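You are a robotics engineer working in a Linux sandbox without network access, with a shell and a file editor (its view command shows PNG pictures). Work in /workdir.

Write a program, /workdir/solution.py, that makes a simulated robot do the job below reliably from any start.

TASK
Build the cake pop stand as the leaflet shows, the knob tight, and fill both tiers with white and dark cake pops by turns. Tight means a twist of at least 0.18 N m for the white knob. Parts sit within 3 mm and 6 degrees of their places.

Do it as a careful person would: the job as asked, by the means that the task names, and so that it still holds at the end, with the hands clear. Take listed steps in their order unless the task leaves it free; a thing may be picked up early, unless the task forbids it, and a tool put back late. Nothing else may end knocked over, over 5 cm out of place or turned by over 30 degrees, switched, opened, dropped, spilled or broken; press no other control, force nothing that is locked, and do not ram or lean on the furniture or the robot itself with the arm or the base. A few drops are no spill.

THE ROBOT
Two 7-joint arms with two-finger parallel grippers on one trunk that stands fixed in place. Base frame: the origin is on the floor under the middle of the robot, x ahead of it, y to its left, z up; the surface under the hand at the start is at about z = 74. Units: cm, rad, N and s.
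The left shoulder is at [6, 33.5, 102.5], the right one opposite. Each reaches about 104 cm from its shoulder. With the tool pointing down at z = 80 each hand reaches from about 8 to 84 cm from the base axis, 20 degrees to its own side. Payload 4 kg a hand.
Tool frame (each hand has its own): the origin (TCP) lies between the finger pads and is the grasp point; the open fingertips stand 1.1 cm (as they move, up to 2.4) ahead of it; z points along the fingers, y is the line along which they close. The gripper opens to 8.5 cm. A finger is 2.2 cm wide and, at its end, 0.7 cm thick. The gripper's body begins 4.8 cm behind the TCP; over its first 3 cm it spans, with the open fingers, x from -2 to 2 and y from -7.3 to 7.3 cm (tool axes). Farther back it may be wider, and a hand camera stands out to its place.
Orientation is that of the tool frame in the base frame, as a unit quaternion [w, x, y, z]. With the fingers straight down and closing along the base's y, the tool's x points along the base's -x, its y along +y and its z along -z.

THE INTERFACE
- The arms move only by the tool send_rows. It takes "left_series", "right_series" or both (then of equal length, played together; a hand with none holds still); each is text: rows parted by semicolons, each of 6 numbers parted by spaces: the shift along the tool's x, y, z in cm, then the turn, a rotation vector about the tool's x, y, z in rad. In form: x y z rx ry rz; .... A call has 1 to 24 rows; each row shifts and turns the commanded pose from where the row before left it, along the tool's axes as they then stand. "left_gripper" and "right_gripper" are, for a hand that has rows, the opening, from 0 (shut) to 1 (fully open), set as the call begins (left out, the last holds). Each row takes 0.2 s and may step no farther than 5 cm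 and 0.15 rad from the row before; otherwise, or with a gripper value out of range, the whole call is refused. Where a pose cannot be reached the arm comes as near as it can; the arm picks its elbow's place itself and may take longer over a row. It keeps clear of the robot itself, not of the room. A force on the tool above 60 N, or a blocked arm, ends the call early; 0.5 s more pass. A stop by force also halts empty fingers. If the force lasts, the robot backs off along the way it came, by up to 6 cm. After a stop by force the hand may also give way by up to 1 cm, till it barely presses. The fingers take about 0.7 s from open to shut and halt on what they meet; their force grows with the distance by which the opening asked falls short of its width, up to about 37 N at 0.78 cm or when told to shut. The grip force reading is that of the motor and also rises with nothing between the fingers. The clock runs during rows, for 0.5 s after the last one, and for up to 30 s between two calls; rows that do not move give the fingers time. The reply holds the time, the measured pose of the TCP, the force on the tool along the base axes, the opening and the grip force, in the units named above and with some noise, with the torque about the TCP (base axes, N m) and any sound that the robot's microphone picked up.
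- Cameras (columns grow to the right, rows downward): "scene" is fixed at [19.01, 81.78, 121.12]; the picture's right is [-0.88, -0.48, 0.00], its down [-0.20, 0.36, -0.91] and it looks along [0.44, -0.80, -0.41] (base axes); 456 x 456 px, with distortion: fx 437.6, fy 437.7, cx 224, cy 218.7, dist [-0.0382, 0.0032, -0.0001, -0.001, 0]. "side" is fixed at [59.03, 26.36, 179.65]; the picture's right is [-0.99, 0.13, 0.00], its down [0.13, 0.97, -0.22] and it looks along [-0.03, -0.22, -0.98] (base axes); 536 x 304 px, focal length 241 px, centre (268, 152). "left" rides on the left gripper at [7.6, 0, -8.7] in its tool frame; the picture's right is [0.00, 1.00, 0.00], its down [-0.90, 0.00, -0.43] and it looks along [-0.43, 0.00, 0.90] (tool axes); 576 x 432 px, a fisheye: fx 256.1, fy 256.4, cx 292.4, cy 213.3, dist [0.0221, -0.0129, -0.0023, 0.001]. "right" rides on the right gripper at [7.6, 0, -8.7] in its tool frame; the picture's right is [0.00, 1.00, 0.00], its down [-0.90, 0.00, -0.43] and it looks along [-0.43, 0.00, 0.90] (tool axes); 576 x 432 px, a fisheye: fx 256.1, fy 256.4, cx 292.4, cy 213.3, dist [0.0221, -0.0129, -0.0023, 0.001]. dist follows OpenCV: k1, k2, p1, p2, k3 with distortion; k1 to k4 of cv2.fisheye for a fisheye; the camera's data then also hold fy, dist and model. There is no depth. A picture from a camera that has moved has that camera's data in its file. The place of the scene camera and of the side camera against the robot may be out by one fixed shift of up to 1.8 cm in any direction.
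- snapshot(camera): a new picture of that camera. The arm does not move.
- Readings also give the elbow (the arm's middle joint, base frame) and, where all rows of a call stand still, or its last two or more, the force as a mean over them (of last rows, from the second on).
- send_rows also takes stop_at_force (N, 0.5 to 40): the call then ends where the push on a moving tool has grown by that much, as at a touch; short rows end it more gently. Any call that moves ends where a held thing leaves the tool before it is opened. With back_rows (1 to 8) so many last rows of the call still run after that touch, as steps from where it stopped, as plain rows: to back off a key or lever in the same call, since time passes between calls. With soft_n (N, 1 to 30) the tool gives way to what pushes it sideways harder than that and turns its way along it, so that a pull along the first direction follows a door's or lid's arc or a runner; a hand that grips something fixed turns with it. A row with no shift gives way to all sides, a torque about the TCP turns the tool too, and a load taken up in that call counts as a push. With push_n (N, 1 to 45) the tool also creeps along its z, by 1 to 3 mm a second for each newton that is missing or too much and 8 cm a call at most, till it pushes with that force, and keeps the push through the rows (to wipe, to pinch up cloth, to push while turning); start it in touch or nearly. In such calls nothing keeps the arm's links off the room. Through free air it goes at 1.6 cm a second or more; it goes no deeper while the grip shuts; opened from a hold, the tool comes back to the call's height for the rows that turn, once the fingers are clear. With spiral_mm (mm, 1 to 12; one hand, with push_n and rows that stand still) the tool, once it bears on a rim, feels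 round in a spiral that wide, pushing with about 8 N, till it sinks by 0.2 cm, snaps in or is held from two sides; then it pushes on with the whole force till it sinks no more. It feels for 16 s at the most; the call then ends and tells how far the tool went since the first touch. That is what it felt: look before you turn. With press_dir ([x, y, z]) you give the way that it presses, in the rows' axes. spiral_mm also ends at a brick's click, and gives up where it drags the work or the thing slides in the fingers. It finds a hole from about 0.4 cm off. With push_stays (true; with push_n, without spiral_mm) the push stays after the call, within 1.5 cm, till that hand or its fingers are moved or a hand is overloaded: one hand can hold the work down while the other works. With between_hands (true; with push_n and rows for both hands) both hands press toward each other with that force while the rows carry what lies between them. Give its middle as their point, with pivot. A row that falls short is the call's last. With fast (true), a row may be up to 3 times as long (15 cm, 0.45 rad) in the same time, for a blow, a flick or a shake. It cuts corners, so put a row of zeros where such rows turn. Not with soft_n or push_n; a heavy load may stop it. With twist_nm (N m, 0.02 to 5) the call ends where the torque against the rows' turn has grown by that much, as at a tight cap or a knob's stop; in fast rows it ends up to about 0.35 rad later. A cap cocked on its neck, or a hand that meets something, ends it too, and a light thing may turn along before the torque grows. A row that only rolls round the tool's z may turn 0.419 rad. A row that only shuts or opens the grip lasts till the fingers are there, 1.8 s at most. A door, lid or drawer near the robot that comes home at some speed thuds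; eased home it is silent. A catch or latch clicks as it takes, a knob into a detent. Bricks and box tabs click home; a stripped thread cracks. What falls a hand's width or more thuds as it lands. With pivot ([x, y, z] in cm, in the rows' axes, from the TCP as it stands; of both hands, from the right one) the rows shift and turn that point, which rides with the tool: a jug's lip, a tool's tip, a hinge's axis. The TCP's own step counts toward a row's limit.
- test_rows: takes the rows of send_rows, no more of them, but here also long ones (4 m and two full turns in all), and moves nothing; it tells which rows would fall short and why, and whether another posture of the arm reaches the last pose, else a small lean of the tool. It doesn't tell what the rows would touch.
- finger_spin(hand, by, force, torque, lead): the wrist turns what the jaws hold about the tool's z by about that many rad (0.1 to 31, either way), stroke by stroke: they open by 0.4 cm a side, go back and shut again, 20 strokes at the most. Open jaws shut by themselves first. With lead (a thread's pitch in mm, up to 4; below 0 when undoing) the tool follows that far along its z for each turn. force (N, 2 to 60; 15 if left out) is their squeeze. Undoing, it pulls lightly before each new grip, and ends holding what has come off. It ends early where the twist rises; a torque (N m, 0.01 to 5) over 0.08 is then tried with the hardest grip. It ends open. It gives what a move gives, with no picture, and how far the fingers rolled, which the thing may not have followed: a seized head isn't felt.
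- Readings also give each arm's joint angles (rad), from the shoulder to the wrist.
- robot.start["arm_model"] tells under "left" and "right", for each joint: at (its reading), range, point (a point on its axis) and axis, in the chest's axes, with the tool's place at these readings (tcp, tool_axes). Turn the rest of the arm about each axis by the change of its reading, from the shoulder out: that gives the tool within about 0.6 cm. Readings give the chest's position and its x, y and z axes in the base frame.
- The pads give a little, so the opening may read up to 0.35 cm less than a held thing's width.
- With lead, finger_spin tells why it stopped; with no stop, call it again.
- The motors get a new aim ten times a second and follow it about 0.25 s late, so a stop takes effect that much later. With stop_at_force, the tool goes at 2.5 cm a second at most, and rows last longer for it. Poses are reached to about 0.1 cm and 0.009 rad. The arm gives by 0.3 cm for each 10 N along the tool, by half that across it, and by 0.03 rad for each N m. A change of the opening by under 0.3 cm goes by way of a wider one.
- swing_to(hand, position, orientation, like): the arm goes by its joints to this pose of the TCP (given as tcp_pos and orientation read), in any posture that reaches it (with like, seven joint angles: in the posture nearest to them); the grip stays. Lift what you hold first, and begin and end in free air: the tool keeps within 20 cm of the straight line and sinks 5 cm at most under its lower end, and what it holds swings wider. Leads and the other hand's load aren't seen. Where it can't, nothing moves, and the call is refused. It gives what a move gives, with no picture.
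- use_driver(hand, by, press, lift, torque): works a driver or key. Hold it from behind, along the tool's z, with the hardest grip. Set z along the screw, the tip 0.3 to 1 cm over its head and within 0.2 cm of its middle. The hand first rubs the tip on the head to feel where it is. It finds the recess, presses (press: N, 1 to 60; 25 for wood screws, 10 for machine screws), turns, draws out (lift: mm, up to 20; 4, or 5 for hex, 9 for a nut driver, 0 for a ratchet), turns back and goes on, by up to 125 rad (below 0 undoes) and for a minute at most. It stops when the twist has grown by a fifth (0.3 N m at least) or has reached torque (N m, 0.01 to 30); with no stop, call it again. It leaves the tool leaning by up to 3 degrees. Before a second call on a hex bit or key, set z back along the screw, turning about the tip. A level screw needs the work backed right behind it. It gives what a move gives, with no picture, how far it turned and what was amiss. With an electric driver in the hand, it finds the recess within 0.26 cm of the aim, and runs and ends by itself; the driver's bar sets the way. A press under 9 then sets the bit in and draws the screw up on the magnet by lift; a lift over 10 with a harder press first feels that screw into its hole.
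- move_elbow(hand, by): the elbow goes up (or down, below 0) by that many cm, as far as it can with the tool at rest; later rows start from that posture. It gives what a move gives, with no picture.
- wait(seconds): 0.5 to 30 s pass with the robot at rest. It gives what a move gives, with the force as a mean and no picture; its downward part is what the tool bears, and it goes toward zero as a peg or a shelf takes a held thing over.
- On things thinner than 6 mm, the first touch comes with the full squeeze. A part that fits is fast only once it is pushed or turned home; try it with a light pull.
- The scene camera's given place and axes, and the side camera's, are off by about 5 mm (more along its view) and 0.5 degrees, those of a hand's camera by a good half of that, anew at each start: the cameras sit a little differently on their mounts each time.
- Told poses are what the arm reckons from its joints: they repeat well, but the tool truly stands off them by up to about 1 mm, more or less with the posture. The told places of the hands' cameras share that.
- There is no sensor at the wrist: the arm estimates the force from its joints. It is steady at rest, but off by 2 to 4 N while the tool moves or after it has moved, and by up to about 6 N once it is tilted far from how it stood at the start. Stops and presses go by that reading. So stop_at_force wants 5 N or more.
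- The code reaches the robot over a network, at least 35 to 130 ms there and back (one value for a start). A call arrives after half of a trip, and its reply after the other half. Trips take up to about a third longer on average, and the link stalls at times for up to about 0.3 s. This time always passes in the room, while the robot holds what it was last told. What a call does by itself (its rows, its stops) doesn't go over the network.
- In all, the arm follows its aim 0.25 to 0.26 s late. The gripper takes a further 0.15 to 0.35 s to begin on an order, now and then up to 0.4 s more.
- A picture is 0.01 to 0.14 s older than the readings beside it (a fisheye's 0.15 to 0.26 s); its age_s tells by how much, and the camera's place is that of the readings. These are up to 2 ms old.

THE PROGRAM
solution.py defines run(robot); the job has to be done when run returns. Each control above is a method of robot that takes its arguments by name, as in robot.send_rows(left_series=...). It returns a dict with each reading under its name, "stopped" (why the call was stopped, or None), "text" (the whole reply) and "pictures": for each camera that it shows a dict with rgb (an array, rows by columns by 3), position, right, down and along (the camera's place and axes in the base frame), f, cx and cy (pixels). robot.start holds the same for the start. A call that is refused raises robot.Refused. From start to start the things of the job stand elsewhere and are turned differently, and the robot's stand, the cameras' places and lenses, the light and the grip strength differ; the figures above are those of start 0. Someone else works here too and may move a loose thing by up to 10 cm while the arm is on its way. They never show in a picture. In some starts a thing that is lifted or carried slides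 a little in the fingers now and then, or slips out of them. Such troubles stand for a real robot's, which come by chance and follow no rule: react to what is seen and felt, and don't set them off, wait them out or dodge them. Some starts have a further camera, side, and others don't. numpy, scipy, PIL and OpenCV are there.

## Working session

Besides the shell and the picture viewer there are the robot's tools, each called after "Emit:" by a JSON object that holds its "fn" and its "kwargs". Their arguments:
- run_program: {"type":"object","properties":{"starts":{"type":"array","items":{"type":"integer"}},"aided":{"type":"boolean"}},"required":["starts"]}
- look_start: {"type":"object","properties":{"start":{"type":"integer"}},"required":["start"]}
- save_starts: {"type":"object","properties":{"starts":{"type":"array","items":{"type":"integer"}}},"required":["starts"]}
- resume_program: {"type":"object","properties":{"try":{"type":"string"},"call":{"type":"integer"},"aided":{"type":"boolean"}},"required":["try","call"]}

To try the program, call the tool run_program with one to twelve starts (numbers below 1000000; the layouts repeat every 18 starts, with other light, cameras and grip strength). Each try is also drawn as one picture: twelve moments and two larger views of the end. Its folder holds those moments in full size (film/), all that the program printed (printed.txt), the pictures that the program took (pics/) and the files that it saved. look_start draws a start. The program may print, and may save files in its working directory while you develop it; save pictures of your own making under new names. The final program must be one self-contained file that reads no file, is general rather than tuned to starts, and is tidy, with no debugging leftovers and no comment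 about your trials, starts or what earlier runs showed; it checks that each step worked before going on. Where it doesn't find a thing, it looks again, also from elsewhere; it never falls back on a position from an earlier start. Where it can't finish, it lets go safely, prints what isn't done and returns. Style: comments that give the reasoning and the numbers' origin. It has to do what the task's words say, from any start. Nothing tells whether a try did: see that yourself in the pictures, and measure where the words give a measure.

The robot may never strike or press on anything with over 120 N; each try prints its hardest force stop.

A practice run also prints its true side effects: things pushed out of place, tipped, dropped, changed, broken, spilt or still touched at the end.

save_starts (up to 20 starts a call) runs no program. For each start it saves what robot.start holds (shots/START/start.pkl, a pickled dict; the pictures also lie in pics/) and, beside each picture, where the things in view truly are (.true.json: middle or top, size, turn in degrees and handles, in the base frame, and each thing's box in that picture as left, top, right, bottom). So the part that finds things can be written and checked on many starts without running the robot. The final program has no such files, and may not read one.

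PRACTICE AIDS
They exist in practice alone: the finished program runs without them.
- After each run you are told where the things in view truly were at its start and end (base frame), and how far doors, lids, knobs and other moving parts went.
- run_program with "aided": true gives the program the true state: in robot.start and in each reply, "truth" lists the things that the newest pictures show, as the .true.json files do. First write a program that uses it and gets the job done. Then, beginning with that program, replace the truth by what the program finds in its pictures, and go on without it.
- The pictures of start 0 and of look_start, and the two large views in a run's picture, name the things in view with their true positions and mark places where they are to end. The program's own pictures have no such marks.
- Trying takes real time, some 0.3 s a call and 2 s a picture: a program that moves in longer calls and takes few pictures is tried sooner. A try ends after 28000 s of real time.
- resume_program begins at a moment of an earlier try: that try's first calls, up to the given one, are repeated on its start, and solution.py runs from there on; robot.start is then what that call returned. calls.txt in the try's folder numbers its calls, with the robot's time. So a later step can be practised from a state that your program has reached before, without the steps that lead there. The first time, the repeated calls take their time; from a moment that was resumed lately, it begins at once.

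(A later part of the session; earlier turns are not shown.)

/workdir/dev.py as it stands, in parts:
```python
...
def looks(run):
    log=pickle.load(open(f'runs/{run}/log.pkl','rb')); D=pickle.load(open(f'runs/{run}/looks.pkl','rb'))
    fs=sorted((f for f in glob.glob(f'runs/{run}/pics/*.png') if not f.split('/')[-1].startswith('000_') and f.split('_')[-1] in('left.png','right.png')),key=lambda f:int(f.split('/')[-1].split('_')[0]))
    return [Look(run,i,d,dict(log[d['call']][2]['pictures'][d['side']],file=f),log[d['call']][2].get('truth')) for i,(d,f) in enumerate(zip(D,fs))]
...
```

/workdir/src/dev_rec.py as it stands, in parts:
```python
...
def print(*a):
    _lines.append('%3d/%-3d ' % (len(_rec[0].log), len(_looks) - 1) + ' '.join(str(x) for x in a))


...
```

```bash
cd /workdir && grep "/2[3-7] " runs/018_start68/dev.txt | head -20; python3 - <<'EOF'
import sys; sys.path.insert(0,'/workdir')
from dev import *
L=looks('018_start68')
for i in (3,14,22,23,24,25,26,27,28,29,30,35,40):
    l=L[i]; print(i,l.caller,[(t['name'],t['centre']) for t in (l.truth or []) if 'collar' in t['name']], {k:v.origin for k,v in l.about.items()})
EOF
```

```text
 76/23     held tier [-0.03 -0.04 -0.   -0.05] [0.05 0.03 0.   0.01] 70 0.69 0.07
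 76/23     turn tier -2.7
 80/24     resight tier [ 0.04 -0.13 -0.04] 74 0.62
 80/24     askew -2.5
 80/24  collar [62.5 25.2 75.6] -> [54.6  5.9 86.4] left pitch 0 yaw 0 style 1 cost 2.6
 83/25     resight collar [-0.13 -0.08 -0.  ] 30 0.93
 86/26     resight collar [0.02 0.03 0.  ] 30 0.02
 87/26  Trouble: the brass collar is not where it was.
3 lookout<look_round [('brass collar', [62.4, 25.1, 75.0])] {}
14 reach<take [('brass collar', [62.4, 25.1, 75.0])] {'thing': array([54.44, 25.4 , 78.4 ])}
22 look_at_load<onto_rod [('brass collar', [62.4, 25.1, 75.0])] {}
23 leave_on_rod<stack [('brass collar', [62.4, 25.1, 75.0])] {'seat': array([54.62,  5.94, 85.2 ])}
24 release<leave_on_rod [('brass collar', [62.4, 25.1, 75.0])] {'thing': array([54.62,  5.94, 85.2 ])}
25 reach<take [('brass collar', [62.4, 25.1, 75.0])] {'thing': array([62.46, 25.2 , 75.6 ])}
26 reach<take [('brass collar', [63.4, 30.4, 75.0])] {'thing': array([62.33, 25.12, 75.6 ]), 'seen': array([62.33, 25.12, 75.6 ])}
27 lookout<look_round [('brass collar', [63.4, 30.4, 75.0])] {}
28 lookout<look_round [('brass collar', [63.4, 30.4, 75.0])] {}
29 lookout<look_round [('brass collar', [63.4, 30.4, 75.0])] {}
30 lookout<look_round [('brass collar', [63.4, 30.4, 75.0])] {}
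35 lookout<look_round [('brass collar', [63.4, 30.4, 75.0])] {}
40 reach<take [('brass collar', [63.4, 30.4, 75.0])] {'thing': array([63.36, 30.49, 75.6 ]), 'seen': array([63.36, 30.49, 75.6 ])}
```

Emit:
{"fn": "run_program", "kwargs": {"starts": [76,77,78,79,80,81,82,83,84,85,86,87]}}

```text
start 76: the program ran to its end; ended at 1341 s after 621 calls; force stops 0; side effects: none; picture: runs/019_start76/film.png
truly, at the start (base frame, cm): round stand foot middle [65.0, 15.8, 80.7], turned -99.0 degrees; white column middle [67.1, 34.2, 76.4], turned 118.0 degrees; upper tier middle [70.0, 44.8, 76.6], turned -25.0 degrees; brass collar middle [59.1, 37.4, 75.0], turned -92.0 degrees; white cake pop middle [46.2, 0.5, 75.0], turned -81.0 degrees; dark cake pop middle [53.7, -25.4, 75.0], turned -81.0 degrees; white cake pop middle [55.8, -7.4, 75.0], turned -176.0 degrees; dark cake pop middle [67.4, 1.0, 80.0], turned -90.0 degrees; white cake pop middle [67.4, -5.9, 80.0], turned -90.0 degrees; dark cake pop middle [67.3, -20.0, 80.0], turned -90.0 degrees; white cake pop middle [67.4, -13.1, 80.0], turned -90.0 degrees; dark cake pop middle [74.3, -9.4, 80.0], turned -90.0 degrees; white cake pop middle [74.4, -16.5, 80.0], turned -90.0 degrees; dark cake pop middle [74.3, -2.4, 80.0], turned -90.0 degrees; white knob middle [75.9, 32.8, 75.9], turned 158.0 degrees; drying block middle [67.4, -9.5, 75.8], turned -90.0 degrees
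truly, at the end (base frame, cm): round stand foot middle [65.2, 15.9, 80.7], turned -100.0 degrees; white column middle [65.2, 15.9, 78.8], turned 123.0 degrees; upper tier middle [65.2, 15.9, 83.0], turned -99.0 degrees; brass collar middle [65.2, 15.9, 85.8], turned -71.0 degrees; white cake pop middle [63.8, 8.2, 80.3], turned 134.0 degrees; dark cake pop middle [58.1, 13.4, 80.3], turned 125.0 degrees; white cake pop middle [59.1, 20.8, 80.3], turned -9.0 degrees; dark cake pop middle [68.4, 18.2, 86.7], turned -15.0 degrees; white cake pop middle [67.4, 12.5, 86.7], turned -120.0 degrees; dark cake pop middle [62.3, 13.8, 86.7], turned 16.0 degrees; white cake pop middle [63.2, 18.9, 86.7], turned -11.0 degrees; dark cake pop middle [71.0, 11.2, 80.3], turned -90.0 degrees; white cake pop middle [72.4, 18.3, 80.3], turned -121.0 degrees; dark cake pop middle [66.3, 23.2, 80.3], turned 150.0 degrees; white knob middle [65.2, 15.9, 87.9], turned 101.0 degrees; churn bridge middle [58.1, -76.5, 79.3], turned -90.0 degrees
205/36  The knob bears a twist of about 0.25 N m.
302/52  Trouble: the stick does not go into the hole in the tier.
499/102 Trouble: the white cake pop is not where it was.
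622/144 The stand is built and filled.

start 77: the program ran to its end; ended at 1173 s after 542 calls; force stops 0; side effects: none; picture: runs/019_start77/film.png
truly, at the start (base frame, cm): round stand foot middle [57.5, 5.0, 80.7], turned -95.0 degrees; white column middle [49.7, 23.8, 76.0], turned -104.0 degrees; upper tier middle [65.3, 36.0, 76.6], turned 171.0 degrees; brass collar middle [49.7, 34.9, 74.6], turned -158.0 degrees; white cake pop middle [53.1, -12.0, 77.7], turned 151.0 degrees; dark cake pop middle [55.3, -26.4, 80.0], turned -90.0 degrees; white cake pop middle [49.1, -19.2, 75.0], turned 162.0 degrees; dark cake pop middle [62.4, -9.1, 80.0], turned -90.0 degrees; white cake pop middle [62.4, -15.9, 80.0], turned -90.0 degrees; dark cake pop middle [62.3, -30.0, 80.0], turned -90.0 degrees; white cake pop middle [62.4, -23.1, 80.0], turned -90.0 degrees; dark cake pop middle [69.3, -19.4, 80.0], turned -90.0 degrees; white cake pop middle [82.3, -19.4, 75.0], turned 60.0 degrees; dark cake pop middle [71.1, -14.6, 77.9], turned -97.0 degrees; white knob middle [68.4, 23.0, 75.9], turned -90.0 degrees; stand parts tray middle [62.4, 30.0, 74.5], turned -90.0 degrees
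truly, at the end (base frame, cm): round stand foot middle [58.3, 4.9, 80.7], turned -100.0 degrees; white column middle [58.3, 4.9, 78.8], turned -57.0 degrees; upper tier middle [58.3, 4.8, 83.0], turned -97.0 degrees; brass collar middle [58.3, 4.8, 85.8], turned 150.0 degrees; white cake pop middle [65.4, 7.2, 80.3], turned 82.0 degrees; dark cake pop middle [59.8, 12.5, 80.3], turned -105.0 degrees; white cake pop middle [57.3, -2.8, 80.3], turned 132.0 degrees; dark cake pop middle [61.5, 7.3, 86.7], turned 15.0 degrees; white cake pop middle [55.7, 8.0, 86.7], turned 136.0 degrees; dark cake pop middle [64.2, -0.1, 80.3], turned 121.0 degrees; white cake pop middle [60.7, 1.6, 86.7], turned 135.0 degrees; dark cake pop middle [51.0, 2.2, 80.3], turned 180.0 degrees; white cake pop middle [52.6, 9.7, 80.3], turned 53.0 degrees; dark cake pop middle [55.6, 2.6, 86.7], turned 94.0 degrees; white knob middle [58.3, 4.9, 87.9], turned -148.0 degrees; stand parts tray middle [62.4, 30.0, 74.5], turned -90.0 degrees
238/48  The knob bears a twist of about 0.26 N m.
543/118 The stand is built and filled.

start 78: the program ran to its end; ended at 1184 s after 559 calls; force stops 0; side effects: none; picture: runs/019_start78/film.png
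truly, at the start (base frame, cm): round stand foot middle [62.2, 0.4, 80.7], turned -94.0 degrees; white column middle [54.3, 24.1, 76.0], turned 88.0 degrees; upper tier middle [67.9, 30.0, 76.6], turned -88.0 degrees; brass collar middle [63.2, 21.6, 75.0], turned -44.0 degrees; white cake pop middle [58.2, -16.7, 79.5], turned 110.0 degrees; dark cake pop middle [57.1, -34.0, 75.0], turned 0.0 degrees; white cake pop middle [47.4, -27.0, 75.0], turned 168.0 degrees; dark cake pop middle [67.4, -14.0, 80.0], turned -90.0 degrees; white cake pop middle [67.5, -20.9, 80.0], turned -90.0 degrees; dark cake pop middle [67.3, -35.0, 80.0], turned -90.0 degrees; white cake pop middle [67.4, -28.1, 80.0], turned -90.0 degrees; dark cake pop middle [80.0, -25.3, 75.0], turned -175.0 degrees; white cake pop middle [85.4, -36.4, 75.0], turned 116.0 degrees; dark cake pop middle [74.3, -17.4, 80.0], turned -90.0 degrees; white knob middle [73.6, 21.7, 75.9], turned 149.0 degrees; drying block middle [67.4, -24.5, 75.8], turned -90.0 degrees
truly, at the end (base frame, cm): round stand foot middle [62.5, 0.5, 80.7], turned -95.0 degrees; white column middle [62.5, 0.4, 78.8], turned -61.0 degrees; upper tier middle [62.5, 0.5, 83.0], turned -7.0 degrees; brass collar middle [62.5, 0.5, 85.8], turned 54.0 degrees; white cake pop middle [64.9, -2.3, 86.7], turned 95.0 degrees; dark cake pop middle [63.2, 8.0, 80.3], turned 36.0 degrees; white cake pop middle [61.8, -6.9, 80.3], turned -172.0 degrees; dark cake pop middle [59.3, -1.6, 86.7], turned 30.0 degrees; white cake pop middle [69.7, 3.7, 80.3], turned -136.0 degrees; dark cake pop middle [65.7, 3.0, 86.7], turned 30.0 degrees; white cake pop middle [60.3, 3.2, 86.7], turned -30.0 degrees; dark cake pop middle [55.8, -2.9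, 80.3], turned 83.0 degrees; white cake pop middle [56.3, 4.7, 80.3], turned 70.0 degrees; dark cake pop middle [69.0, -3.7, 80.3], turned -60.0 degrees; white knob middle [62.5, 0.5, 87.9], turned 48.0 degrees
263/36  The knob bears a twist of about 0.16 N m.
560/106 The stand is built and filled.

start 79: the program ran to its end; ended at 349 s after 185 calls; force stops 0; side effects: none; picture: runs/019_start79/film.png
truly, at the start (base frame, cm): round stand foot middle [63.4, 21.1, 80.7], turned -98.0 degrees; white column middle [51.8, 44.7, 76.0], turned -169.0 degrees; upper tier middle [67.4, 49.2, 76.6], turned -90.0 degrees; brass collar middle [55.0, 38.6, 74.6], turned -22.0 degrees; white cake pop middle [60.5, 2.6, 80.0], turned -90.0 degrees; dark cake pop middle [45.8, -9.0, 75.0], turned 15.0 degrees; white cake pop middle [53.1, 0.9, 75.0], turned -20.0 degrees; dark cake pop middle [67.4, 6.0, 80.0], turned -90.0 degrees; white cake pop middle [67.4, -0.9, 80.0], turned -90.0 degrees; dark cake pop middle [67.3, -15.1, 80.0], turned -90.0 degrees; white cake pop middle [67.4, -8.1, 80.0], turned -90.0 degrees; dark cake pop middle [80.8, 0.2, 75.0], turned -40.0 degrees; white cake pop middle [74.4, -11.4, 80.0], turned -90.0 degrees; dark cake pop middle [74.3, 2.5, 80.0], turned -90.0 degrees; white knob middle [75.5, 44.2, 75.9], turned 57.0 degrees; drying block middle [67.4, -4.5, 75.8], turned -90.0 degrees
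truly, at the end (base frame, cm): round stand foot middle [40.8, 50.8, 80.7], turned 150.0 degrees; white column middle [40.8, 50.8, 78.8], turned -147.0 degrees; upper tier middle [40.8, 50.9, 83.0], turned -92.0 degrees; brass collar middle [40.7, 50.9, 85.8], turned 6.0 degrees; white cake pop middle [60.5, 2.6, 80.0], turned -90.0 degrees; dark cake pop middle [45.8, -9.0, 75.0], turned 15.0 degrees; white cake pop middle [53.1, 0.9, 75.0], turned -20.0 degrees; dark cake pop middle [67.4, 6.0, 80.0], turned -90.0 degrees; white cake pop middle [67.4, -0.9, 80.0], turned -90.0 degrees; dark cake pop middle [67.3, -15.1, 80.0], turned -90.0 degrees; white cake pop middle [67.4, -8.1, 80.0], turned -90.0 degrees; dark cake pop middle [80.8, 0.2, 75.0], turned -40.0 degrees; white cake pop middle [74.4, -11.4, 80.0], turned -90.0 degrees; dark cake pop middle [74.3, 2.5, 80.0], turned -90.0 degrees; white knob middle [75.5, 44.2, 75.9], turned 57.0 degrees; churn bridge middle [58.1, -71.5, 79.3], turned -90.0 degrees
 55/17  Trouble: the white column has left the left hand.
186/64  Not done: the white knob, a dark cake pop in the tier, a white cake pop in the tier, a dark cake pop in the tier, a white cake pop in the tier, a dark cake pop in the foot, a white cake pop in the foot, a dark cake pop in the foot, a white cake pop in the foot, a dark cake pop in the foot, a white cake pop in the foot.

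start 80: the program ran to its end; ended at 1413 s after 659 calls; force stops 0; side effects: none; picture: runs/019_start80/film.png
truly, at the start (base frame, cm): round stand foot middle [62.4, 21.6, 80.7], turned -92.0 degrees; white column middle [73.8, 45.1, 76.4], turned -86.0 degrees; upper tier middle [63.7, 51.0, 76.6], turned 9.0 degrees; brass collar middle [67.9, 41.9, 75.0], turned 156.0 degrees; white cake pop middle [50.9, 2.4, 75.0], turned -177.0 degrees; dark cake pop middle [60.3, -11.4, 80.0], turned -90.0 degrees; white cake pop middle [60.3, -4.6, 80.0], turned -90.0 degrees; dark cake pop middle [67.4, 6.0, 80.0], turned -90.0 degrees; white cake pop middle [67.4, -0.9, 80.0], turned -90.0 degrees; dark cake pop middle [67.3, -15.1, 80.0], turned -90.0 degrees; white cake pop middle [67.4, -8.1, 80.0], turned -90.0 degrees; dark cake pop middle [74.3, -4.4, 80.0], turned -90.0 degrees; white cake pop middle [84.5, -6.4, 75.0], turned 169.0 degrees; dark cake pop middle [74.3, 2.5, 80.0], turned -90.0 degrees; white knob middle [74.2, 36.8, 75.9], turned 44.0 degrees; drying block middle [67.4, -4.5, 75.8], turned -90.0 degrees
truly, at the end (base frame, cm): round stand foot middle [62.3, 21.1, 80.7], turned -93.0 degrees; white column middle [62.4, 21.2, 78.8], turned -116.0 degrees; upper tier middle [62.4, 21.2, 83.0], turned 177.0 degrees; brass collar middle [62.4, 21.2, 85.8], turned -168.0 degrees; white cake pop middle [62.0, 13.7, 80.3], turned 157.0 degrees; dark cake pop middle [59.8, 18.5, 86.7], turned -165.0 degrees; white cake pop middle [65.3, 18.3, 86.7], turned -60.0 degrees; dark cake pop middle [65.4, 23.9, 86.7], turned 15.0 degrees; white cake pop middle [60.1, 23.9, 86.7], turned -90.0 degrees; dark cake pop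 middle [62.5, 28.7, 80.3], turned -105.0 degrees; white cake pop middle [69.5, 24.5, 80.3], turned -120.0 degrees; dark cake pop middle [55.7, 17.9, 80.3], turned 102.0 degrees; white cake pop middle [56.2, 25.3, 80.3], turned 56.0 degrees; dark cake pop middle [68.7, 16.9, 80.3], turned -15.0 degrees; white knob middle [62.3, 21.1, 87.9], turned -84.0 degrees; churn bridge middle [58.1, -71.5, 79.3], turned -90.0 degrees
262/36  The knob bears a twist of about 0.20 N m.
505/83  Trouble: the stick does not go into the hole in the foot.
660/132 The stand is built and filled.

start 81: the program ran to its end; ended at 1467 s after 662 calls; force stops 0; side effects: none; picture: runs/019_start81/film.png
truly, at the start (base frame, cm): round stand foot middle [62.4, 16.1, 80.7], turned -98.0 degrees; white column middle [45.6, 28.4, 76.0], turned 103.0 degrees; upper tier middle [67.4, 44.2, 76.6], turned -90.0 degrees; brass collar middle [75.4, 39.9, 75.0], turned -168.0 degrees; white cake pop middle [66.2, 8.1, 77.3], turned -162.0 degrees; dark cake pop middle [54.7, -17.9, 75.0], turned 35.0 degrees; white cake pop middle [53.1, -7.6, 75.0], turned 117.0 degrees; dark cake pop middle [67.4, 0.9, 80.0], turned -90.0 degrees; white cake pop middle [67.4, -6.0, 80.0], turned -90.0 degrees; dark cake pop middle [67.4, -20.1, 80.0], turned -90.0 degrees; white cake pop middle [67.4, -13.1, 80.0], turned -90.0 degrees; dark cake pop middle [74.3, -9.4, 80.0], turned -90.0 degrees; white cake pop middle [81.3, -16.4, 75.0], turned 12.0 degrees; dark cake pop middle [74.4, -2.5, 80.0], turned -90.0 degrees; white knob middle [73.4, 33.0, 75.9], turned -90.0 degrees; drying block middle [67.4, -9.5, 75.8], turned -90.0 degrees
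truly, at the end (base frame, cm): round stand foot middle [62.7, 16.3, 80.7], turned -98.0 degrees; white column middle [62.8, 16.2, 78.8], turned 171.0 degrees; upper tier middle [62.7, 16.2, 83.0], turned -10.0 degrees; brass collar middle [62.8, 16.2, 85.8], turned 107.0 degrees; white cake pop middle [64.9, 13.0, 86.7], turned 7.0 degrees; dark cake pop middle [59.8, 14.3, 86.7], turned -19.0 degrees; white cake pop middle [56.6, 21.1, 80.3], turned 40.0 degrees; dark cake pop middle [65.6, 18.2, 86.7], turned -29.0 degrees; white cake pop middle [60.6, 19.0, 86.7], turned -135.0 degrees; dark cake pop middle [55.9, 13.4, 80.3], turned -15.0 degrees; white cake pop middle [70.1, 19.3, 80.3], turned -136.0 degrees; dark cake pop middle [68.6, 11.7, 80.3], turned -75.0 degrees; white cake pop middle [61.8, 8.9, 80.3], turned 174.0 degrees; dark cake pop middle [64.0, 24.0, 80.3], turned -105.0 degrees; white knob middle [62.7, 16.3, 87.9], turned -164.0 degrees; stand parts tray middle [67.4, 40.0, 74.5], turned -90.0 degrees
 44/15  Trouble: the white cake pop is not where it was.
 95/32  Trouble: the white column is not where it was.
381/79  The knob bears a twist of about 0.17 N m.
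663/145 The stand is built and filled.

start 82: the program ran to its end; ended at 1193 s after 557 calls; force stops 0; side effects: none; picture: runs/019_start82/film.png
truly, at the start (base frame, cm): round stand foot middle [60.5, 19.7, 80.7], turned -90.0 degrees; white column middle [53.0, 46.6, 76.4], turned 49.0 degrees; upper tier middle [61.7, 48.9, 76.6], turned -177.0 degrees; brass collar middle [75.2, 49.0, 74.6], turned -103.0 degrees; white cake pop middle [47.2, -1.6, 75.0], turned -142.0 degrees; dark cake pop middle [41.6, -11.6, 75.0], turned 6.0 degrees; white cake pop middle [55.3, -4.5, 80.0], turned -90.0 degrees; dark cake pop middle [62.4, 6.0, 80.0], turned -90.0 degrees; white cake pop middle [62.4, -0.9, 80.0], turned -90.0 degrees; dark cake pop middle [62.3, -15.0, 80.0], turned -90.0 degrees; white cake pop middle [62.4, -8.1, 80.0], turned -90.0 degrees; dark cake pop middle [69.3, -4.4, 80.0], turned -90.0 degrees; white cake pop middle [69.4, -11.5, 80.0], turned -90.0 degrees; dark cake pop middle [72.4, 6.0, 75.0], turned 28.0 degrees; white knob middle [64.9, 38.6, 75.9], turned -90.0 degrees; drying block middle [62.4, -4.5, 75.8], turned -90.0 degrees
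truly, at the end (base frame, cm): round stand foot middle [60.6, 19.6, 80.7], turned -87.0 degrees; white column middle [60.6, 19.6, 78.8], turned 177.0 degrees; upper tier middle [60.5, 19.6, 83.0], turned 180.0 degrees; brass collar middle [60.6, 19.6, 85.8], turned -104.0 degrees; white cake pop middle [61.0, 12.2, 80.3], turned -174.0 degrees; dark cake pop middle [60.1, 27.1, 80.3], turned 8.0 degrees; white cake pop middle [63.3, 16.6, 86.7], turned -135.0 degrees; dark cake pop middle [63.5, 22.2, 86.7], turned 46.0 degrees; white cake pop middle [58.1, 22.2, 86.7], turned -105.0 degrees; dark cake pop middle [57.8, 17.2, 86.7], turned 61.0 degrees; white cake pop middle [67.1, 23.4, 80.3], turned -105.0 degrees; dark cake pop middle [67.7, 16.0, 80.3], turned -15.0 degrees; white cake pop middle [53.7, 23.1, 80.3], turned -16.0 degrees; dark cake pop middle [54.2, 15.7, 80.3], turned 17.0 degrees; white knob middle [60.6, 19.6, 87.9], turned -152.0 degrees; stand parts tray middle [58.8, 45.5, 74.5], turned -90.0 degrees
261/36  The knob bears a twist of about 0.11 N m.
558/106 The stand is built and filled.

start 83: the program ran to its end; ended at 434 s after 230 calls; force stops 0; side effects: none; picture: runs/019_start83/film.png
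truly, at the start (base frame, cm): round stand foot middle [62.6, 11.2, 80.7], turned -95.0 degrees; white column middle [61.0, 29.1, 76.4], turned -80.0 degrees; upper tier middle [66.2, 40.0, 76.6], turned 78.0 degrees; brass collar middle [66.9, 30.1, 75.0], turned -80.0 degrees; white cake pop middle [45.1, -4.9, 75.0], turned 21.0 degrees; dark cake pop middle [58.3, -21.2, 77.8], turned -63.0 degrees; white cake pop middle [60.3, -14.5, 80.0], turned -90.0 degrees; dark cake pop middle [67.4, -4.0, 80.0], turned -90.0 degrees; white cake pop middle [67.4, -10.9, 80.0], turned -90.0 degrees; dark cake pop middle [67.3, -25.0, 80.0], turned -90.0 degrees; white cake pop middle [67.4, -18.1, 80.0], turned -90.0 degrees; dark cake pop middle [74.3, -14.4, 80.0], turned -90.0 degrees; white cake pop middle [84.0, -19.0, 75.0], turned 179.0 degrees; dark cake pop middle [74.3, -7.4, 80.0], turned -90.0 degrees; white knob middle [72.8, 31.2, 75.9], turned -80.0 degrees; drying block middle [67.4, -14.5, 75.8], turned -90.0 degrees
truly, at the end (base frame, cm): round stand foot middle [62.7, 10.9, 80.7], turned -96.0 degrees; white column middle [62.7, 10.9, 78.8], turned -105.0 degrees; upper tier middle [62.7, 10.9, 83.0], turned 85.0 degrees; brass collar middle [62.7, 10.9, 85.8], turned 2.0 degrees; white cake pop middle [45.1, -4.9, 75.0], turned 21.0 degrees; dark cake pop middle [58.3, -21.2, 77.8], turned -63.0 degrees; white cake pop middle [60.3, -14.5, 80.0], turned -90.0 degrees; dark cake pop middle [67.4, -4.0, 80.0], turned -90.0 degrees; white cake pop middle [67.4, -10.9, 80.0], turned -90.0 degrees; dark cake pop middle [67.3, -25.0, 80.0], turned -90.0 degrees; white cake pop middle [67.4, -18.1, 80.0], turned -90.0 degrees; dark cake pop middle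 [74.3, -14.4, 80.0], turned -90.0 degrees; white cake pop middle [84.0, -19.0, 75.0], turned 179.0 degrees; dark cake pop middle [74.3, -7.4, 80.0], turned -90.0 degrees; white knob middle [61.7, 54.2, 75.4], turned -125.0 degrees; stand parts tray middle [65.7, 37.0, 74.5], turned -80.0 degrees
 92/26  Trouble: the brass collar has left the left hand.
160/45  Trouble: the white knob has left the left hand.
202/59  Trouble: the fingers closed to 3.4 cm on the white knob.
231/71  Not done: the white knob, a dark cake pop in the tier, a white cake pop in the tier, a dark cake pop in the tier, a white cake pop in the tier, a dark cake pop in the foot, a white cake pop in the foot, a dark cake pop in the foot, a white cake pop in the foot, a dark cake pop in the foot, a white cake pop in the foot.

start 84: the program ran to its end; ended at 1233 s after 587 calls; force stops 0; side effects: none; picture: runs/019_start84/film.png
truly, at the start (base frame, cm): round stand foot middle [59.5, 16.5, 80.7], turned -87.0 degrees; white column middle [69.8, 36.6, 76.4], turned -84.0 degrees; upper tier middle [58.8, 46.1, 76.6], turned -163.0 degrees; brass collar middle [68.5, 43.6, 75.0], turned -2.0 degrees; white cake pop middle [51.1, -3.2, 75.0], turned 5.0 degrees; dark cake pop middle [55.3, -16.4, 80.0], turned -90.0 degrees; white cake pop middle [55.3, -9.5, 80.0], turned -90.0 degrees; dark cake pop middle [62.4, 1.0, 80.0], turned -90.0 degrees; white cake pop middle [62.4, -5.9, 80.0], turned -90.0 degrees; dark cake pop middle [62.3, -20.0, 80.0], turned -90.0 degrees; white cake pop middle [62.4, -13.1, 80.0], turned -90.0 degrees; dark cake pop middle [81.3, -11.6, 75.0], turned -108.0 degrees; white cake pop middle [77.7, -22.4, 75.0], turned 180.0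 degrees; dark cake pop middle [69.3, -2.4, 80.0], turned -90.0 degrees; white knob middle [75.0, 40.4, 75.5], turned 9.0 degrees; stand parts tray middle [62.4, 40.1, 74.5], turned -90.0 degrees
truly, at the end (base frame, cm): round stand foot middle [59.8, 16.9, 80.7], turned -86.0 degrees; white column middle [59.8, 16.9, 78.8], turned 115.0 degrees; upper tier middle [59.8, 16.9, 83.0], turned -177.0 degrees; brass collar middle [59.8, 16.8, 85.8], turned -28.0 degrees; white cake pop middle [53.1, 20.1, 80.3], turned 9.0 degrees; dark cake pop middle [57.1, 13.8, 86.7], turned -15.0 degrees; white cake pop middle [62.7, 14.4, 86.7], turned -30.0 degrees; dark cake pop middle [62.1, 20.0, 86.7], turned 45.0 degrees; white cake pop middle [57.2, 19.5, 86.7], turned -60.0 degrees; dark cake pop middle [59.2, 24.3, 80.3], turned 165.0 degrees; white cake pop middle [66.3, 20.9, 80.3], turned -105.0 degrees; dark cake pop middle [53.6, 12.8, 80.3], turned 127.0 degrees; white cake pop middle [60.3, 9.2, 80.3], turned -158.0 degrees; dark cake pop middle [66.5, 13.7, 80.3], turned -150.0 degrees; white knob middle [59.8, 16.9, 87.9], turned -24.0 degrees; stand parts tray middle [62.4, 40.1, 74.5], turned -90.0 degrees
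261/36  The knob bears a twist of about 0.15 N m.
488/84  Trouble: the white cake pop is not where it was.
588/121 The stand is built and filled.

start 85: the program ran to its end; ended at 1248 s after 577 calls; force stops 0; side effects: none; picture: runs/019_start85/film.png
truly, at the start (base frame, cm): round stand foot middle [62.0, 21.1, 80.7], turned -90.0 degrees; white column middle [44.9, 35.9, 76.0], turned 64.0 degrees; upper tier middle [66.2, 52.3, 76.6], turned -149.0 degrees; brass collar middle [63.4, 40.4, 75.0], turned 88.0 degrees; white cake pop middle [60.5, 2.6, 80.0], turned -90.0 degrees; dark cake pop middle [58.5, -9.5, 77.9], turned -61.0 degrees; white cake pop middle [60.3, -4.5, 80.0], turned -90.0 degrees; dark cake pop middle [67.4, 6.0, 80.0], turned -90.0 degrees; white cake pop middle [67.4, -0.9, 80.0], turned -90.0 degrees; dark cake pop middle [67.3, -15.0, 80.0], turned -90.0 degrees; white cake pop middle [67.4, -8.1, 80.0], turned -90.0 degrees; dark cake pop middle [83.1, -6.3, 75.0], turned 95.0 degrees; white cake pop middle [83.2, -17.4, 75.0], turned 101.0 degrees; dark cake pop middle [74.3, 2.6, 80.0], turned -90.0 degrees; white knob middle [74.6, 40.6, 75.9], turned -164.0 degrees; drying block middle [67.4, -4.5, 75.8], turned -90.0 degrees
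truly, at the end (base frame, cm): round stand foot middle [61.9, 21.1, 80.7], turned -93.0 degrees; white column middle [62.0, 21.1, 78.8], turned 47.0 degrees; upper tier middle [61.9, 21.1, 83.0], turned 89.0 degrees; brass collar middle [61.9, 21.1, 85.8], turned -35.0 degrees; white cake pop middle [64.7, 18.1, 86.7], turned -75.0 degrees; dark cake pop middle [62.2, 28.7, 80.3], turned 151.0 degrees; white cake pop middle [59.5, 23.7, 86.7], turned -31.0 degrees; dark cake pop middle [64.8, 23.9, 86.7], turned 14.0 degrees; white cake pop middle [61.5, 13.7, 80.3], turned 75.0 degrees; dark cake pop middle [68.4, 16.9, 80.3], turned 15.0 degrees; white cake pop middle [68.8, 24.3, 80.3], turned -120.0 degrees; dark cake pop middle [55.3, 17.7, 80.3], turned 143.0 degrees; white cake pop middle [55.6, 25.0, 80.3], turned 40.0 degrees; dark cake pop middle [59.4, 18.6, 86.7], turned -30.0 degrees; white knob middle [61.9, 21.1, 87.9], turned -154.0 degrees; churn bridge middle [58.1, -71.5, 79.3], turned -90.0 degrees
261/36  The knob bears a twist of about 0.13 N m.
578/110 The stand is built and filled.

start 86: the program ran to its end; ended at 434 s after 228 calls; force stops 0; side effects: none; picture: runs/019_start86/film.png
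truly, at the start (base frame, cm): round stand foot middle [54.5, 5.8, 80.7], turned -90.0 degrees; white column middle [54.4, 25.3, 76.4], turned 81.0 degrees; upper tier middle [65.7, 36.2, 76.6], turned -14.0 degrees; brass collar middle [62.4, 25.1, 75.0], turned -84.0 degrees; white cake pop middle [47.2, -11.2, 75.0], turned -157.0 degrees; dark cake pop middle [43.3, -31.9, 75.0], turned -118.0 degrees; white cake pop middle [46.3, -19.5, 75.0], turned 7.0 degrees; dark cake pop middle [62.4, -9.0, 80.0], turned -90.0 degrees; white cake pop middle [62.4, -15.9, 80.0], turned -90.0 degrees; dark cake pop middle [62.4, -30.1, 80.0], turned -90.0 degrees; white cake pop middle [62.4, -23.1, 80.0], turned -90.0 degrees; dark cake pop middle [69.3, -19.4, 80.0], turned -90.0 degrees; white cake pop middle [69.4, -26.5, 80.0], turned -90.0 degrees; dark cake pop middle [73.1, -14.8, 75.0], turned 171.0 degrees; white knob middle [68.3, 25.7, 75.9], turned -84.0 degrees; drying block middle [62.4, -19.5, 75.8], turned -90.0 degrees
truly, at the end (base frame, cm): round stand foot middle [54.4, 5.7, 80.7], turned -90.0 degrees; white column middle [54.4, 5.7, 78.8], turned 112.0 degrees; upper tier middle [54.5, 5.8, 83.0], turned 0.0 degrees; brass collar middle [54.4, 5.7, 85.8], turned 171.0 degrees; white cake pop middle [47.2, -11.2, 75.0], turned -157.0 degrees; dark cake pop middle [43.3, -31.9, 75.0], turned -118.0 degrees; white cake pop middle [46.3, -19.5, 75.0], turned 7.0 degrees; dark cake pop middle [62.4, -9.0, 80.0], turned -90.0 degrees; white cake pop middle [62.4, -15.9, 80.0], turned -90.0 degrees; dark cake pop middle [62.4, -30.1, 80.0], turned -90.0 degrees; white cake pop middle [62.4, -23.1, 80.0], turned -90.0 degrees; dark cake pop middle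 [69.3, -19.4, 80.0], turned -90.0 degrees; white cake pop middle [69.4, -26.5, 80.0], turned -90.0 degrees; dark cake pop middle [73.1, -14.8, 75.0], turned 171.0 degrees; white knob middle [36.2, 24.0, 75.4], turned -76.0 degrees; stand parts tray middle [61.7, 32.1, 74.5], turned -84.0 degrees
123/31  Trouble: the white knob has left the left hand.
164/45  Trouble: the fingers closed to 3.5 cm on the white knob.
199/58  Trouble: the white knob is not where it was.
229/70  Not done: the white knob, a dark cake pop in the tier, a white cake pop in the tier, a dark cake pop in the tier, a white cake pop in the tier, a dark cake pop in the foot, a white cake pop in the foot, a dark cake pop in the foot, a white cake pop in the foot, a dark cake pop in the foot, a white cake pop in the foot.

start 87: the program ran to its end; ended at 1325 s after 633 calls; force stops 0; side effects: none; picture: runs/019_start87/film.png
truly, at the start (base frame, cm): round stand foot middle [54.9, 1.3, 80.7], turned -92.0 degrees; white column middle [48.4, 28.6, 76.0], turned -68.0 degrees; upper tier middle [60.0, 30.2, 76.6], turned -88.0 degrees; brass collar middle [40.4, 16.8, 74.6], turned 107.0 degrees; white cake pop middle [55.5, -17.4, 80.0], turned -90.0 degrees; dark cake pop middle [52.1, -36.2, 75.0], turned 11.0 degrees; white cake pop middle [46.7, -23.1, 75.0], turned 111.0 degrees; dark cake pop middle [62.4, -14.0, 80.0], turned -90.0 degrees; white cake pop middle [62.4, -20.9, 80.0], turned -90.0 degrees; dark cake pop middle [62.3, -35.0, 80.0], turned -90.0 degrees; white cake pop middle [62.4, -28.1, 80.0], turned -90.0 degrees; dark cake pop middle [69.3, -24.4, 80.0], turned -90.0 degrees; white cake pop middle [69.4, -31.4, 80.0], turned -90.0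 degrees; dark cake pop middle [72.3, -14.2, 75.0], turned 17.0 degrees; white knob middle [67.8, 18.3, 75.9], turned -99.0 degrees; stand parts tray middle [60.1, 26.0, 74.5], turned -88.0 degrees
truly, at the end (base frame, cm): round stand foot middle [53.5, 1.0, 80.7], turned -102.0 degrees; white column middle [53.5, 1.0, 78.8], turned 142.0 degrees; upper tier middle [53.6, 1.0, 83.0], turned -12.0 degrees; brass collar middle [53.5, 1.0, 85.8], turned 80.0 degrees; white cake pop middle [51.7, 4.4, 86.7], turned -30.0 degrees; dark cake pop middle [46.1, -1.3, 80.3], turned 50.0 degrees; white cake pop middle [47.8, 5.9, 80.3], turned 53.0 degrees; dark cake pop middle [57.1, 3.0, 86.7], turned -151.0 degrees; white cake pop middle [55.6, -2.2, 86.7], turned -91.0 degrees; dark cake pop middle [50.5, -0.8, 86.7], turned -120.0 degrees; white cake pop middle [51.8, -6.3, 80.3], turned 90.0 degrees; dark cake pop middle [59.1, -3.9, 80.3], turned -30.0 degrees; white cake pop middle [60.7, 3.6, 80.3], turned -45.0 degrees; dark cake pop middle [55.3, 8.3, 80.3], turned 171.0 degrees; white knob middle [53.5, 1.0, 87.9], turned 15.0 degrees; stand parts tray middle [60.1, 26.0, 74.5], turned -88.0 degrees
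279/40  The knob bears a twist of about 0.18 N m.
296/43  Trouble: the foot is not where it was.
366/67  Trouble: the dark cake pop did not stay where it was put.
634/141 The stand is built and filled.
```

```bash
cd /workdir && cp -r src bak/src_019 && cut -c1-220 runs/019_start79/dev.txt; tail -12 runs/019_start79/printed.txt | cut -c1-300
```

```text
 36/13     on rod column [-0.09  0.05  0.59 -0.   -0.    0.  ] 319 0.23
 36/13     hidden []
 36/13     survey [63.33 21.16 -0.15] 45 [] tie col col kno whi:b whi:b whi:b whi whi:b dar dar dar:b dar:b dar:b
 36/13  column [51.8 44.7 78. ] -> [63.3 21.2 80.8] left pitch 30 yaw 0 style 0 cost 1.0
 40/14     resight column [0.   0.06 0.  ] 68 0.85
 43/15     resight column [-0.06  0.01  0.  ] 67 0.83
 46/15     opening 2.92
 50/16     held column [-0.03  0.04  0.   -0.  ] [0.03 0.07 0.   0.06] 42 0.88 0.23
 50/16     slab [-0.02  0.05 -0.  ] 112 0.95
 52/17     held column [-0.01  0.03  0.   -0.  ] [0.03 0.06 0.   0.06] 42 0.90 0.11
 52/17     slab [ 0.03  0.01 -0.  ] 113 0.96
 54/17     entry 1.18 False [-0.2 -0.1  0.7]
 55/17  Trouble: the white column has left the left hand.
 84/29     on rod column [ 0.09  0.06 -0.04  0.    0.   -0.  ] 203 0.98
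 84/29     hidden []
 84/29     survey [40.62 50.84  0.01] 45 ['column'] tie col kno whi:b whi:b whi:b whi:b whi dar dar:b dar dar:b dar:b
 84/29  tier [67.4 49.2 78.8] -> [40.6 50.8 85.2] left pitch 0 yaw 0 style 1 cost 1.0
 88/30     resight tier [-0.06 -0.01 -0.02] 103 0.83
 91/31     resight tier [-0.05  0.02 -0.  ] 85 0.72
 94/31     opening 2.75
 97/32     held tier [ 0.07 -0.02  0.   -0.  ] [0.04 0.02 0.   0.01] 89 0.76 -0.17
 97/32     slab [ 0.   -0.03 -0.  ] 62 1.00
 99/33     held tier [ 0.02 -0.01  0.    0.  ] [0.04 0.02 0.   0.01] 88 0.72 -0.12
 99/33     slab [0.01 0.01 0.  ] 62 0.97
101/33     entry 0.18 True [-1.   1.8 -0.6]
102/33     spiral 6.90 None [1.  0.  7.6]
103/33     sink -0.20 False [0.4 1.2 3.1]
104/34     held tier [-0.05  0.01  0.    0.18] [0.04 0.02 0.   0.01] 70 0.54 0.13
104/34     slid? [-0.07 -0.06  0.    0.12] [0.06 0.03 0.   0.01] 77 0.59 0.04
104/34     turn tier 7.1
108/35     resight tier [ 0.1   0.12 -0.05] 85 0.58
108/35     askew -2.9
136/47     on rod tier [-0.05  0.13 -0.15 -0.   -0.   -0.  ] 216 0.84
136/47     askew -2.0
136/47     on rod collar [-0.03  0.04  0.54  0.    0.   -0.  ] 60 0.00
136/47     hidden []
136/47     survey [40.74 50.82 -0.  ] 43 ['column', 'tier'] col kno whi:b whi:b whi:b whi whi:b dar dar:b dar dar:b dar:b
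136/47  collar [55.  38.6 75.2] -> [40.7 50.8 86.4] left pitch 0 yaw 0 style 1 cost 2.4
140/48     resight collar [-0.05  0.02  0.  ] 30 0.87
143/49     resight collar [0.05 0.04 0.  ] 30 0.87
146/49     opening 2.21
149/50     held collar [-0.03 -0.02 -0.   -0.  ] [0.08 0.06 0.   0.06] 15 1.00 0.24
149/50     slab [ 0.03  0.05 -0.  ] 73 0.93
151/51     held collar [-0.01  0.01  0.   -0.  ] [0.08 0.06 0.   0.06] 15 1.00 0.23
151/51     slab [-0.01 -0.01 -0.  ] 71 0.92
153/51     entry 1.11 False [0.2 0.2 1.5]
154/51     sink 0.06 False [-0.2  1.7  3.5]
157/52     resight collar [-0.15 -0.02  0.  ] 30 0.77
185/64     on rod knob [ 0.01 -0.01 -0.28 -0.    0.    0.  ] 47 0.47
185/64     hidden []
185/64     survey [40.75 50.84 -0.  ] 43 ['column', 'tier', 'collar'] kno whi:b whi:b whi:b whi:b whi dar dar:b dar dar:b dar:b
186/64  Not done: the white knob, a dark cake pop in the tier, a white cake pop in the tier, a dark cake pop in the tier, a white cake pop in the tier, a dark cake pop in the foot, a white cake pop in the foot, a dark ca
 55/17  Trouble: the white column has left the left hand.
186/64  Not done: the white knob, a dark cake pop in the tier, a white cake pop in the tier, a dark cake pop in the tier, a white cake pop in the tier, a dark cake pop in the foot, a white cake pop in the foot, a dark cake pop in the foot, a white cake pop in the foot, a dark cake pop in the foot, a
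```

View /workdir/runs/019_start79/film.png

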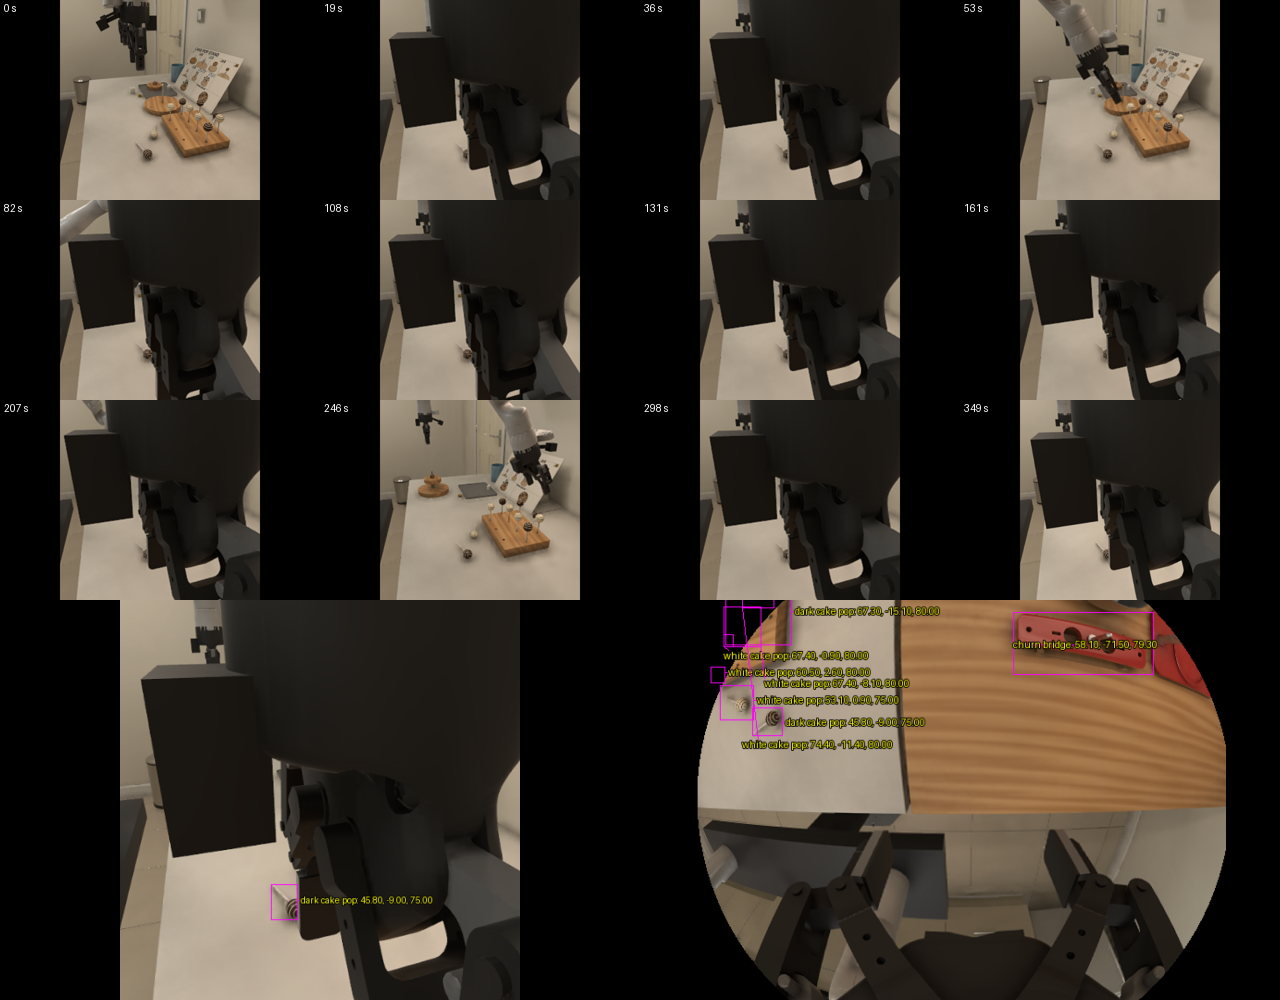

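```bash
cd /workdir && cat t_log.py; python3 t_log.py 019_start79 52 62 | cut -c1-330
```

```text
import pickle,sys,numpy as np
np.set_printoptions(precision=2,suppress=True,linewidth=200)
run,a,b=sys.argv[1],int(sys.argv[2]),int(sys.argv[3]); L=pickle.load(open(f'runs/{run}/log.pkl','rb'))
for i in range(a,min(b+1,len(L))):
    n,k,r=L[i]
    if isinstance(r,str): print(i,n,'REFUSED',r[:150]); continue
    if n=='snapshot': print(i,'snap'); continue
    h=k.get('hand') or ('left' if 'left_series' in k else 'right'); rows=k.get(h+'_series','').count(';')+1
    o={x:(np.round(v,2) if not isinstance(v,(str,bool)) else v) for x,v in k.items() if 'series' not in x and x not in('hand','orientation','like','press_dir','pivot')}
    print(i,'%.0f'%r['t'],n[:4],h[0],rows,' '.join(f'{x[:6]}={v}' for x,v in o.items()),np.array(r[h+'_tcp_pos']),'F',np.array(r[h+'_wrist_force']),'M',np.array(r[h+'_moment']),'w%.2f'%r[h+'_grip_width'],(np.array(r[h+'_joint angles']) if 'j' in sys.argv else ''),(r['stopped'] or '')[:70])
52 98 send l 3  [63.11 21.69 91.8 ] F [ 0.1  0.7 -0.9] M [-0.02 -0.15  0.04] w2.92  
53 100 send l 8 stop_a=9.0 [63.11 21.73 90.22] F [-0.2 -0.1  0.7] M [ 0.11 -0.06  0.25] w2.92  
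54 102 send l 20 stop_a=9.0 [63.16 21.75 87.53] F [-0.1  1.4  1.1] M [ 0.02 -0.07  0.14] w0.76  stopped in row 9 (left hand): the force on the tool changed by as much
55 108 send l 24  [ 40.09  50.97 105.26] F [-0.1  0.8 -4.5] M [-0.01  0.13  0.  ] w0.76  
56 108 send l 1  [ 40.1   50.95 105.27] F [ 0.1  0.5 -4.6] M [ 0.03  0.22 -0.01] w0.76  
57 110 send l 2 left_g=1.0 [ 40.08  50.96 105.29] F [0.6 3.5 0.4] M [-0.36  0.17 -0.01] w8.53  
58 112 send l 7  [42.02 38.02 99.98] F [0.  0.5 1.3] M [-0.05 -0.09  0.08] w8.53  
59 snap
60 115 send l 10  [41.95 11.92 99.92] F [-0.7  1.9  0.8] M [-0.15 -0.13  0.2 ] w8.53  
61 snap
62 118 send l 11  [71.06 12.05 96.85] F [-0.3  0.7  1.8] M [0.04 0.21 0.11] w8.53  
```

```bash
cd /workdir && grep -v "^.\{8\}   \(slab\|hidden\)" runs/019_start83/dev.txt | sed -n '20,200p' | cut -c1-200; echo; grep -v "^.\{8\}   \(slab\|hidden\)" runs/019_start86/dev.txt | sed -n '28,200p' | cut -c1-200
```

```text
 77/22     sink -0.08 False [-1.6  1.1 -1.9]
 78/23     held tier [-0.04 -0.04 -0.    0.13] [0.04 0.03 0.   0.01] 93 0.63 0.12
 78/23     turn tier 7.3
 82/24     resight tier [-0.03 -0.    0.02] 99 0.52
 82/24     askew 1.2
 82/24  collar [67.  30.1 75.6] -> [62.4 10.8 86.4] left pitch 0 yaw 0 style 1 cost 2.6
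 85/25     resight collar [-0.11 -0.   -0.  ] 31 0.97
 88/26     resight collar [-0.04 -0.02  0.  ] 31 0.90
 91/26     opening 2.2
 92/26  Trouble: the brass collar has left the left hand.
120/38     on rod collar [ 0.   -0.03  0.53 -0.   -0.   -0.  ] 109 0.19
120/38     survey [62.44 10.86 -0.09] 45 ['column', 'tier'] col kno whi:b whi:b whi whi:b whi dar:b dar:b dar:b dar:b dar
120/38  collar [66.9 30.4 75.6] -> [62.4 10.9 86.4] left pitch 0 yaw 0 style 1 cost 2.6
124/39     resight collar [-0.16  0.08  0.  ] 30 0.77
127/40     resight collar [ 0.04 -0.08 -0.  ] 30 0.87
130/40     opening 2.12
133/41     held collar [ 0.12  0.16  0.   -0.  ] [0.08 0.06 0.   0.06] 15 1.00 -0.14
135/42     held collar [ 0.01  0.01  0.   -0.  ] [0.08 0.06 0.   0.06] 15 1.00 -0.08
137/42     entry 1.10 False [-0.7  0.8 -0.2]
138/42     sink 0.15 False [-1.7  0.7  2.7]
141/43     resight collar [-0.02 -0.07  0.  ] 30 0.80
141/43  knob [72.8 31.1 77.4] -> [62.4 10.9 89.4] left pitch 0 yaw 0 style 0 cost 3.5
144/44     resight knob [ 0.02 -0.01  0.  ] 46 0.79
147/45     resight knob [ 0.01 -0.    0.  ] 46 0.83
150/45     opening 2.84
158/45     press [ 0.28  0.34 -0.07] [-1.1 -1.5 26.2]
160/45  Trouble: the white knob has left the left hand.
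190/57     on rod knob [-0.03  0.03 -0.2   0.    0.   -0.  ] 177 0.42
190/57     survey [62.69 10.89 -0.11] 46 ['column', 'tier', 'collar'] kno whi:b whi:b whi whi whi:b dar:b dar:b dar:b dar:b dar
190/57  knob [61.6 53.8 77. ] -> [62.7 10.9 89.4] left pitch 0 yaw 0 style 0 cost 4.7
194/58     resight knob [-0.29  0.16 -0.  ] 47 0.48
197/59     resight knob [0.11 0.12 0.  ] 47 0.45
200/59     opening 3.37
202/59  Trouble: the fingers closed to 3.4 cm on the white knob.
230/71     on rod knob [-0.05 -0.02 -0.13  0.    0.   -0.  ] 177 0.44
230/71     survey [62.67 10.91 -0.11] 46 ['column', 'tier', 'collar'] whi:b whi:b whi whi whi:b dar:b dar:b dar:b dar:b dar
231/71  Not done: the white knob, a dark cake pop in the tier, a white cake pop in the tier, a dark cake pop in the tier, a white cake pop in the tier, a dark cake pop in the foot, a white cake pop in

 85/25     resight collar [-0.07  0.09  0.  ] 30 0.90
 88/26     resight collar [ 0.02  0.04 -0.  ] 30 0.80
 91/26     opening 2.2
 95/27     held collar [0.03 0.04 0.   0.  ] [0.08 0.06 0.   0.06] 14 1.00 -0.03
 97/28     held collar [0.   0.01 0.   0.  ] [0.08 0.06 0.   0.06] 14 0.86 -0.02
 99/28     entry 1.11 False [-1.2  1.4 -0.4]
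100/28     sink -0.05 False [-0.3 -0.4  1.2]
103/29     resight collar [-0.02  0.02  0.  ] 30 0.83
103/29  knob [68.3 25.6 77.4] -> [54.5  5.7 89.4] left pitch 0 yaw 0 style 0 cost 2.1
107/30     resight knob [ 0.02  0.05 -0.  ] 46 0.91
110/31     resight knob [ 0.01  0.01 -0.  ] 47 0.82
113/31     opening 2.84
121/31     press [ 0.03  0.01 -0.04] [-5.9 -7.3 25.8]
123/31  Trouble: the white knob has left the left hand.
153/43     on rod knob [-0.01 -0.04 -0.74 -0.   -0.   -0.  ] 237 0.45
153/43     survey [54.48  5.73 -0.  ] 45 ['column', 'tier', 'collar'] kno whi:b whi whi:b whi:b whi dar dar:b dar dar:b dar:b
153/43  knob [36.5 23.9 77. ] -> [54.5  5.7 89.4] right pitch 0 yaw 0 style 0 cost 1.2
156/44     resight knob [-0.4   0.07  0.  ] 46 0.46
159/45     resight knob [ 0.05 -0.13 -0.  ] 46 0.49
162/45     opening 3.52
164/45  Trouble: the fingers closed to 3.5 cm on the white knob.
193/57     on rod knob [-0.05 -0.08 -0.74 -0.    0.    0.  ] 237 0.44
193/57     survey [54.48  5.72  0.  ] 45 ['column', 'tier', 'collar'] kno whi:b whi:b whi whi:b whi dar dar:b dar dar:b dar:b
193/57  knob [36.  23.8 77. ] -> [54.5  5.7 89.4] right pitch 0 yaw 0 style 0 cost 1.1
198/58     resight knob [-0.02 -0.08 -0.  ] 46 0.37
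199/58  Trouble: the white knob is not where it was.
228/70     on rod knob [-0.02 -0.06 -0.75 -0.   -0.    0.  ] 237 0.44
228/70     survey [54.48  5.72  0.  ] 45 ['column', 'tier', 'collar'] whi:b whi whi:b whi whi:b dar dar:b dar dar:b dar:b
229/70  Not done: the white knob, a dark cake pop in the tier, a white cake pop in the tier, a dark cake pop in the tier, a white cake pop in the tier, a dark cake pop in the foot, a white cake pop in
```

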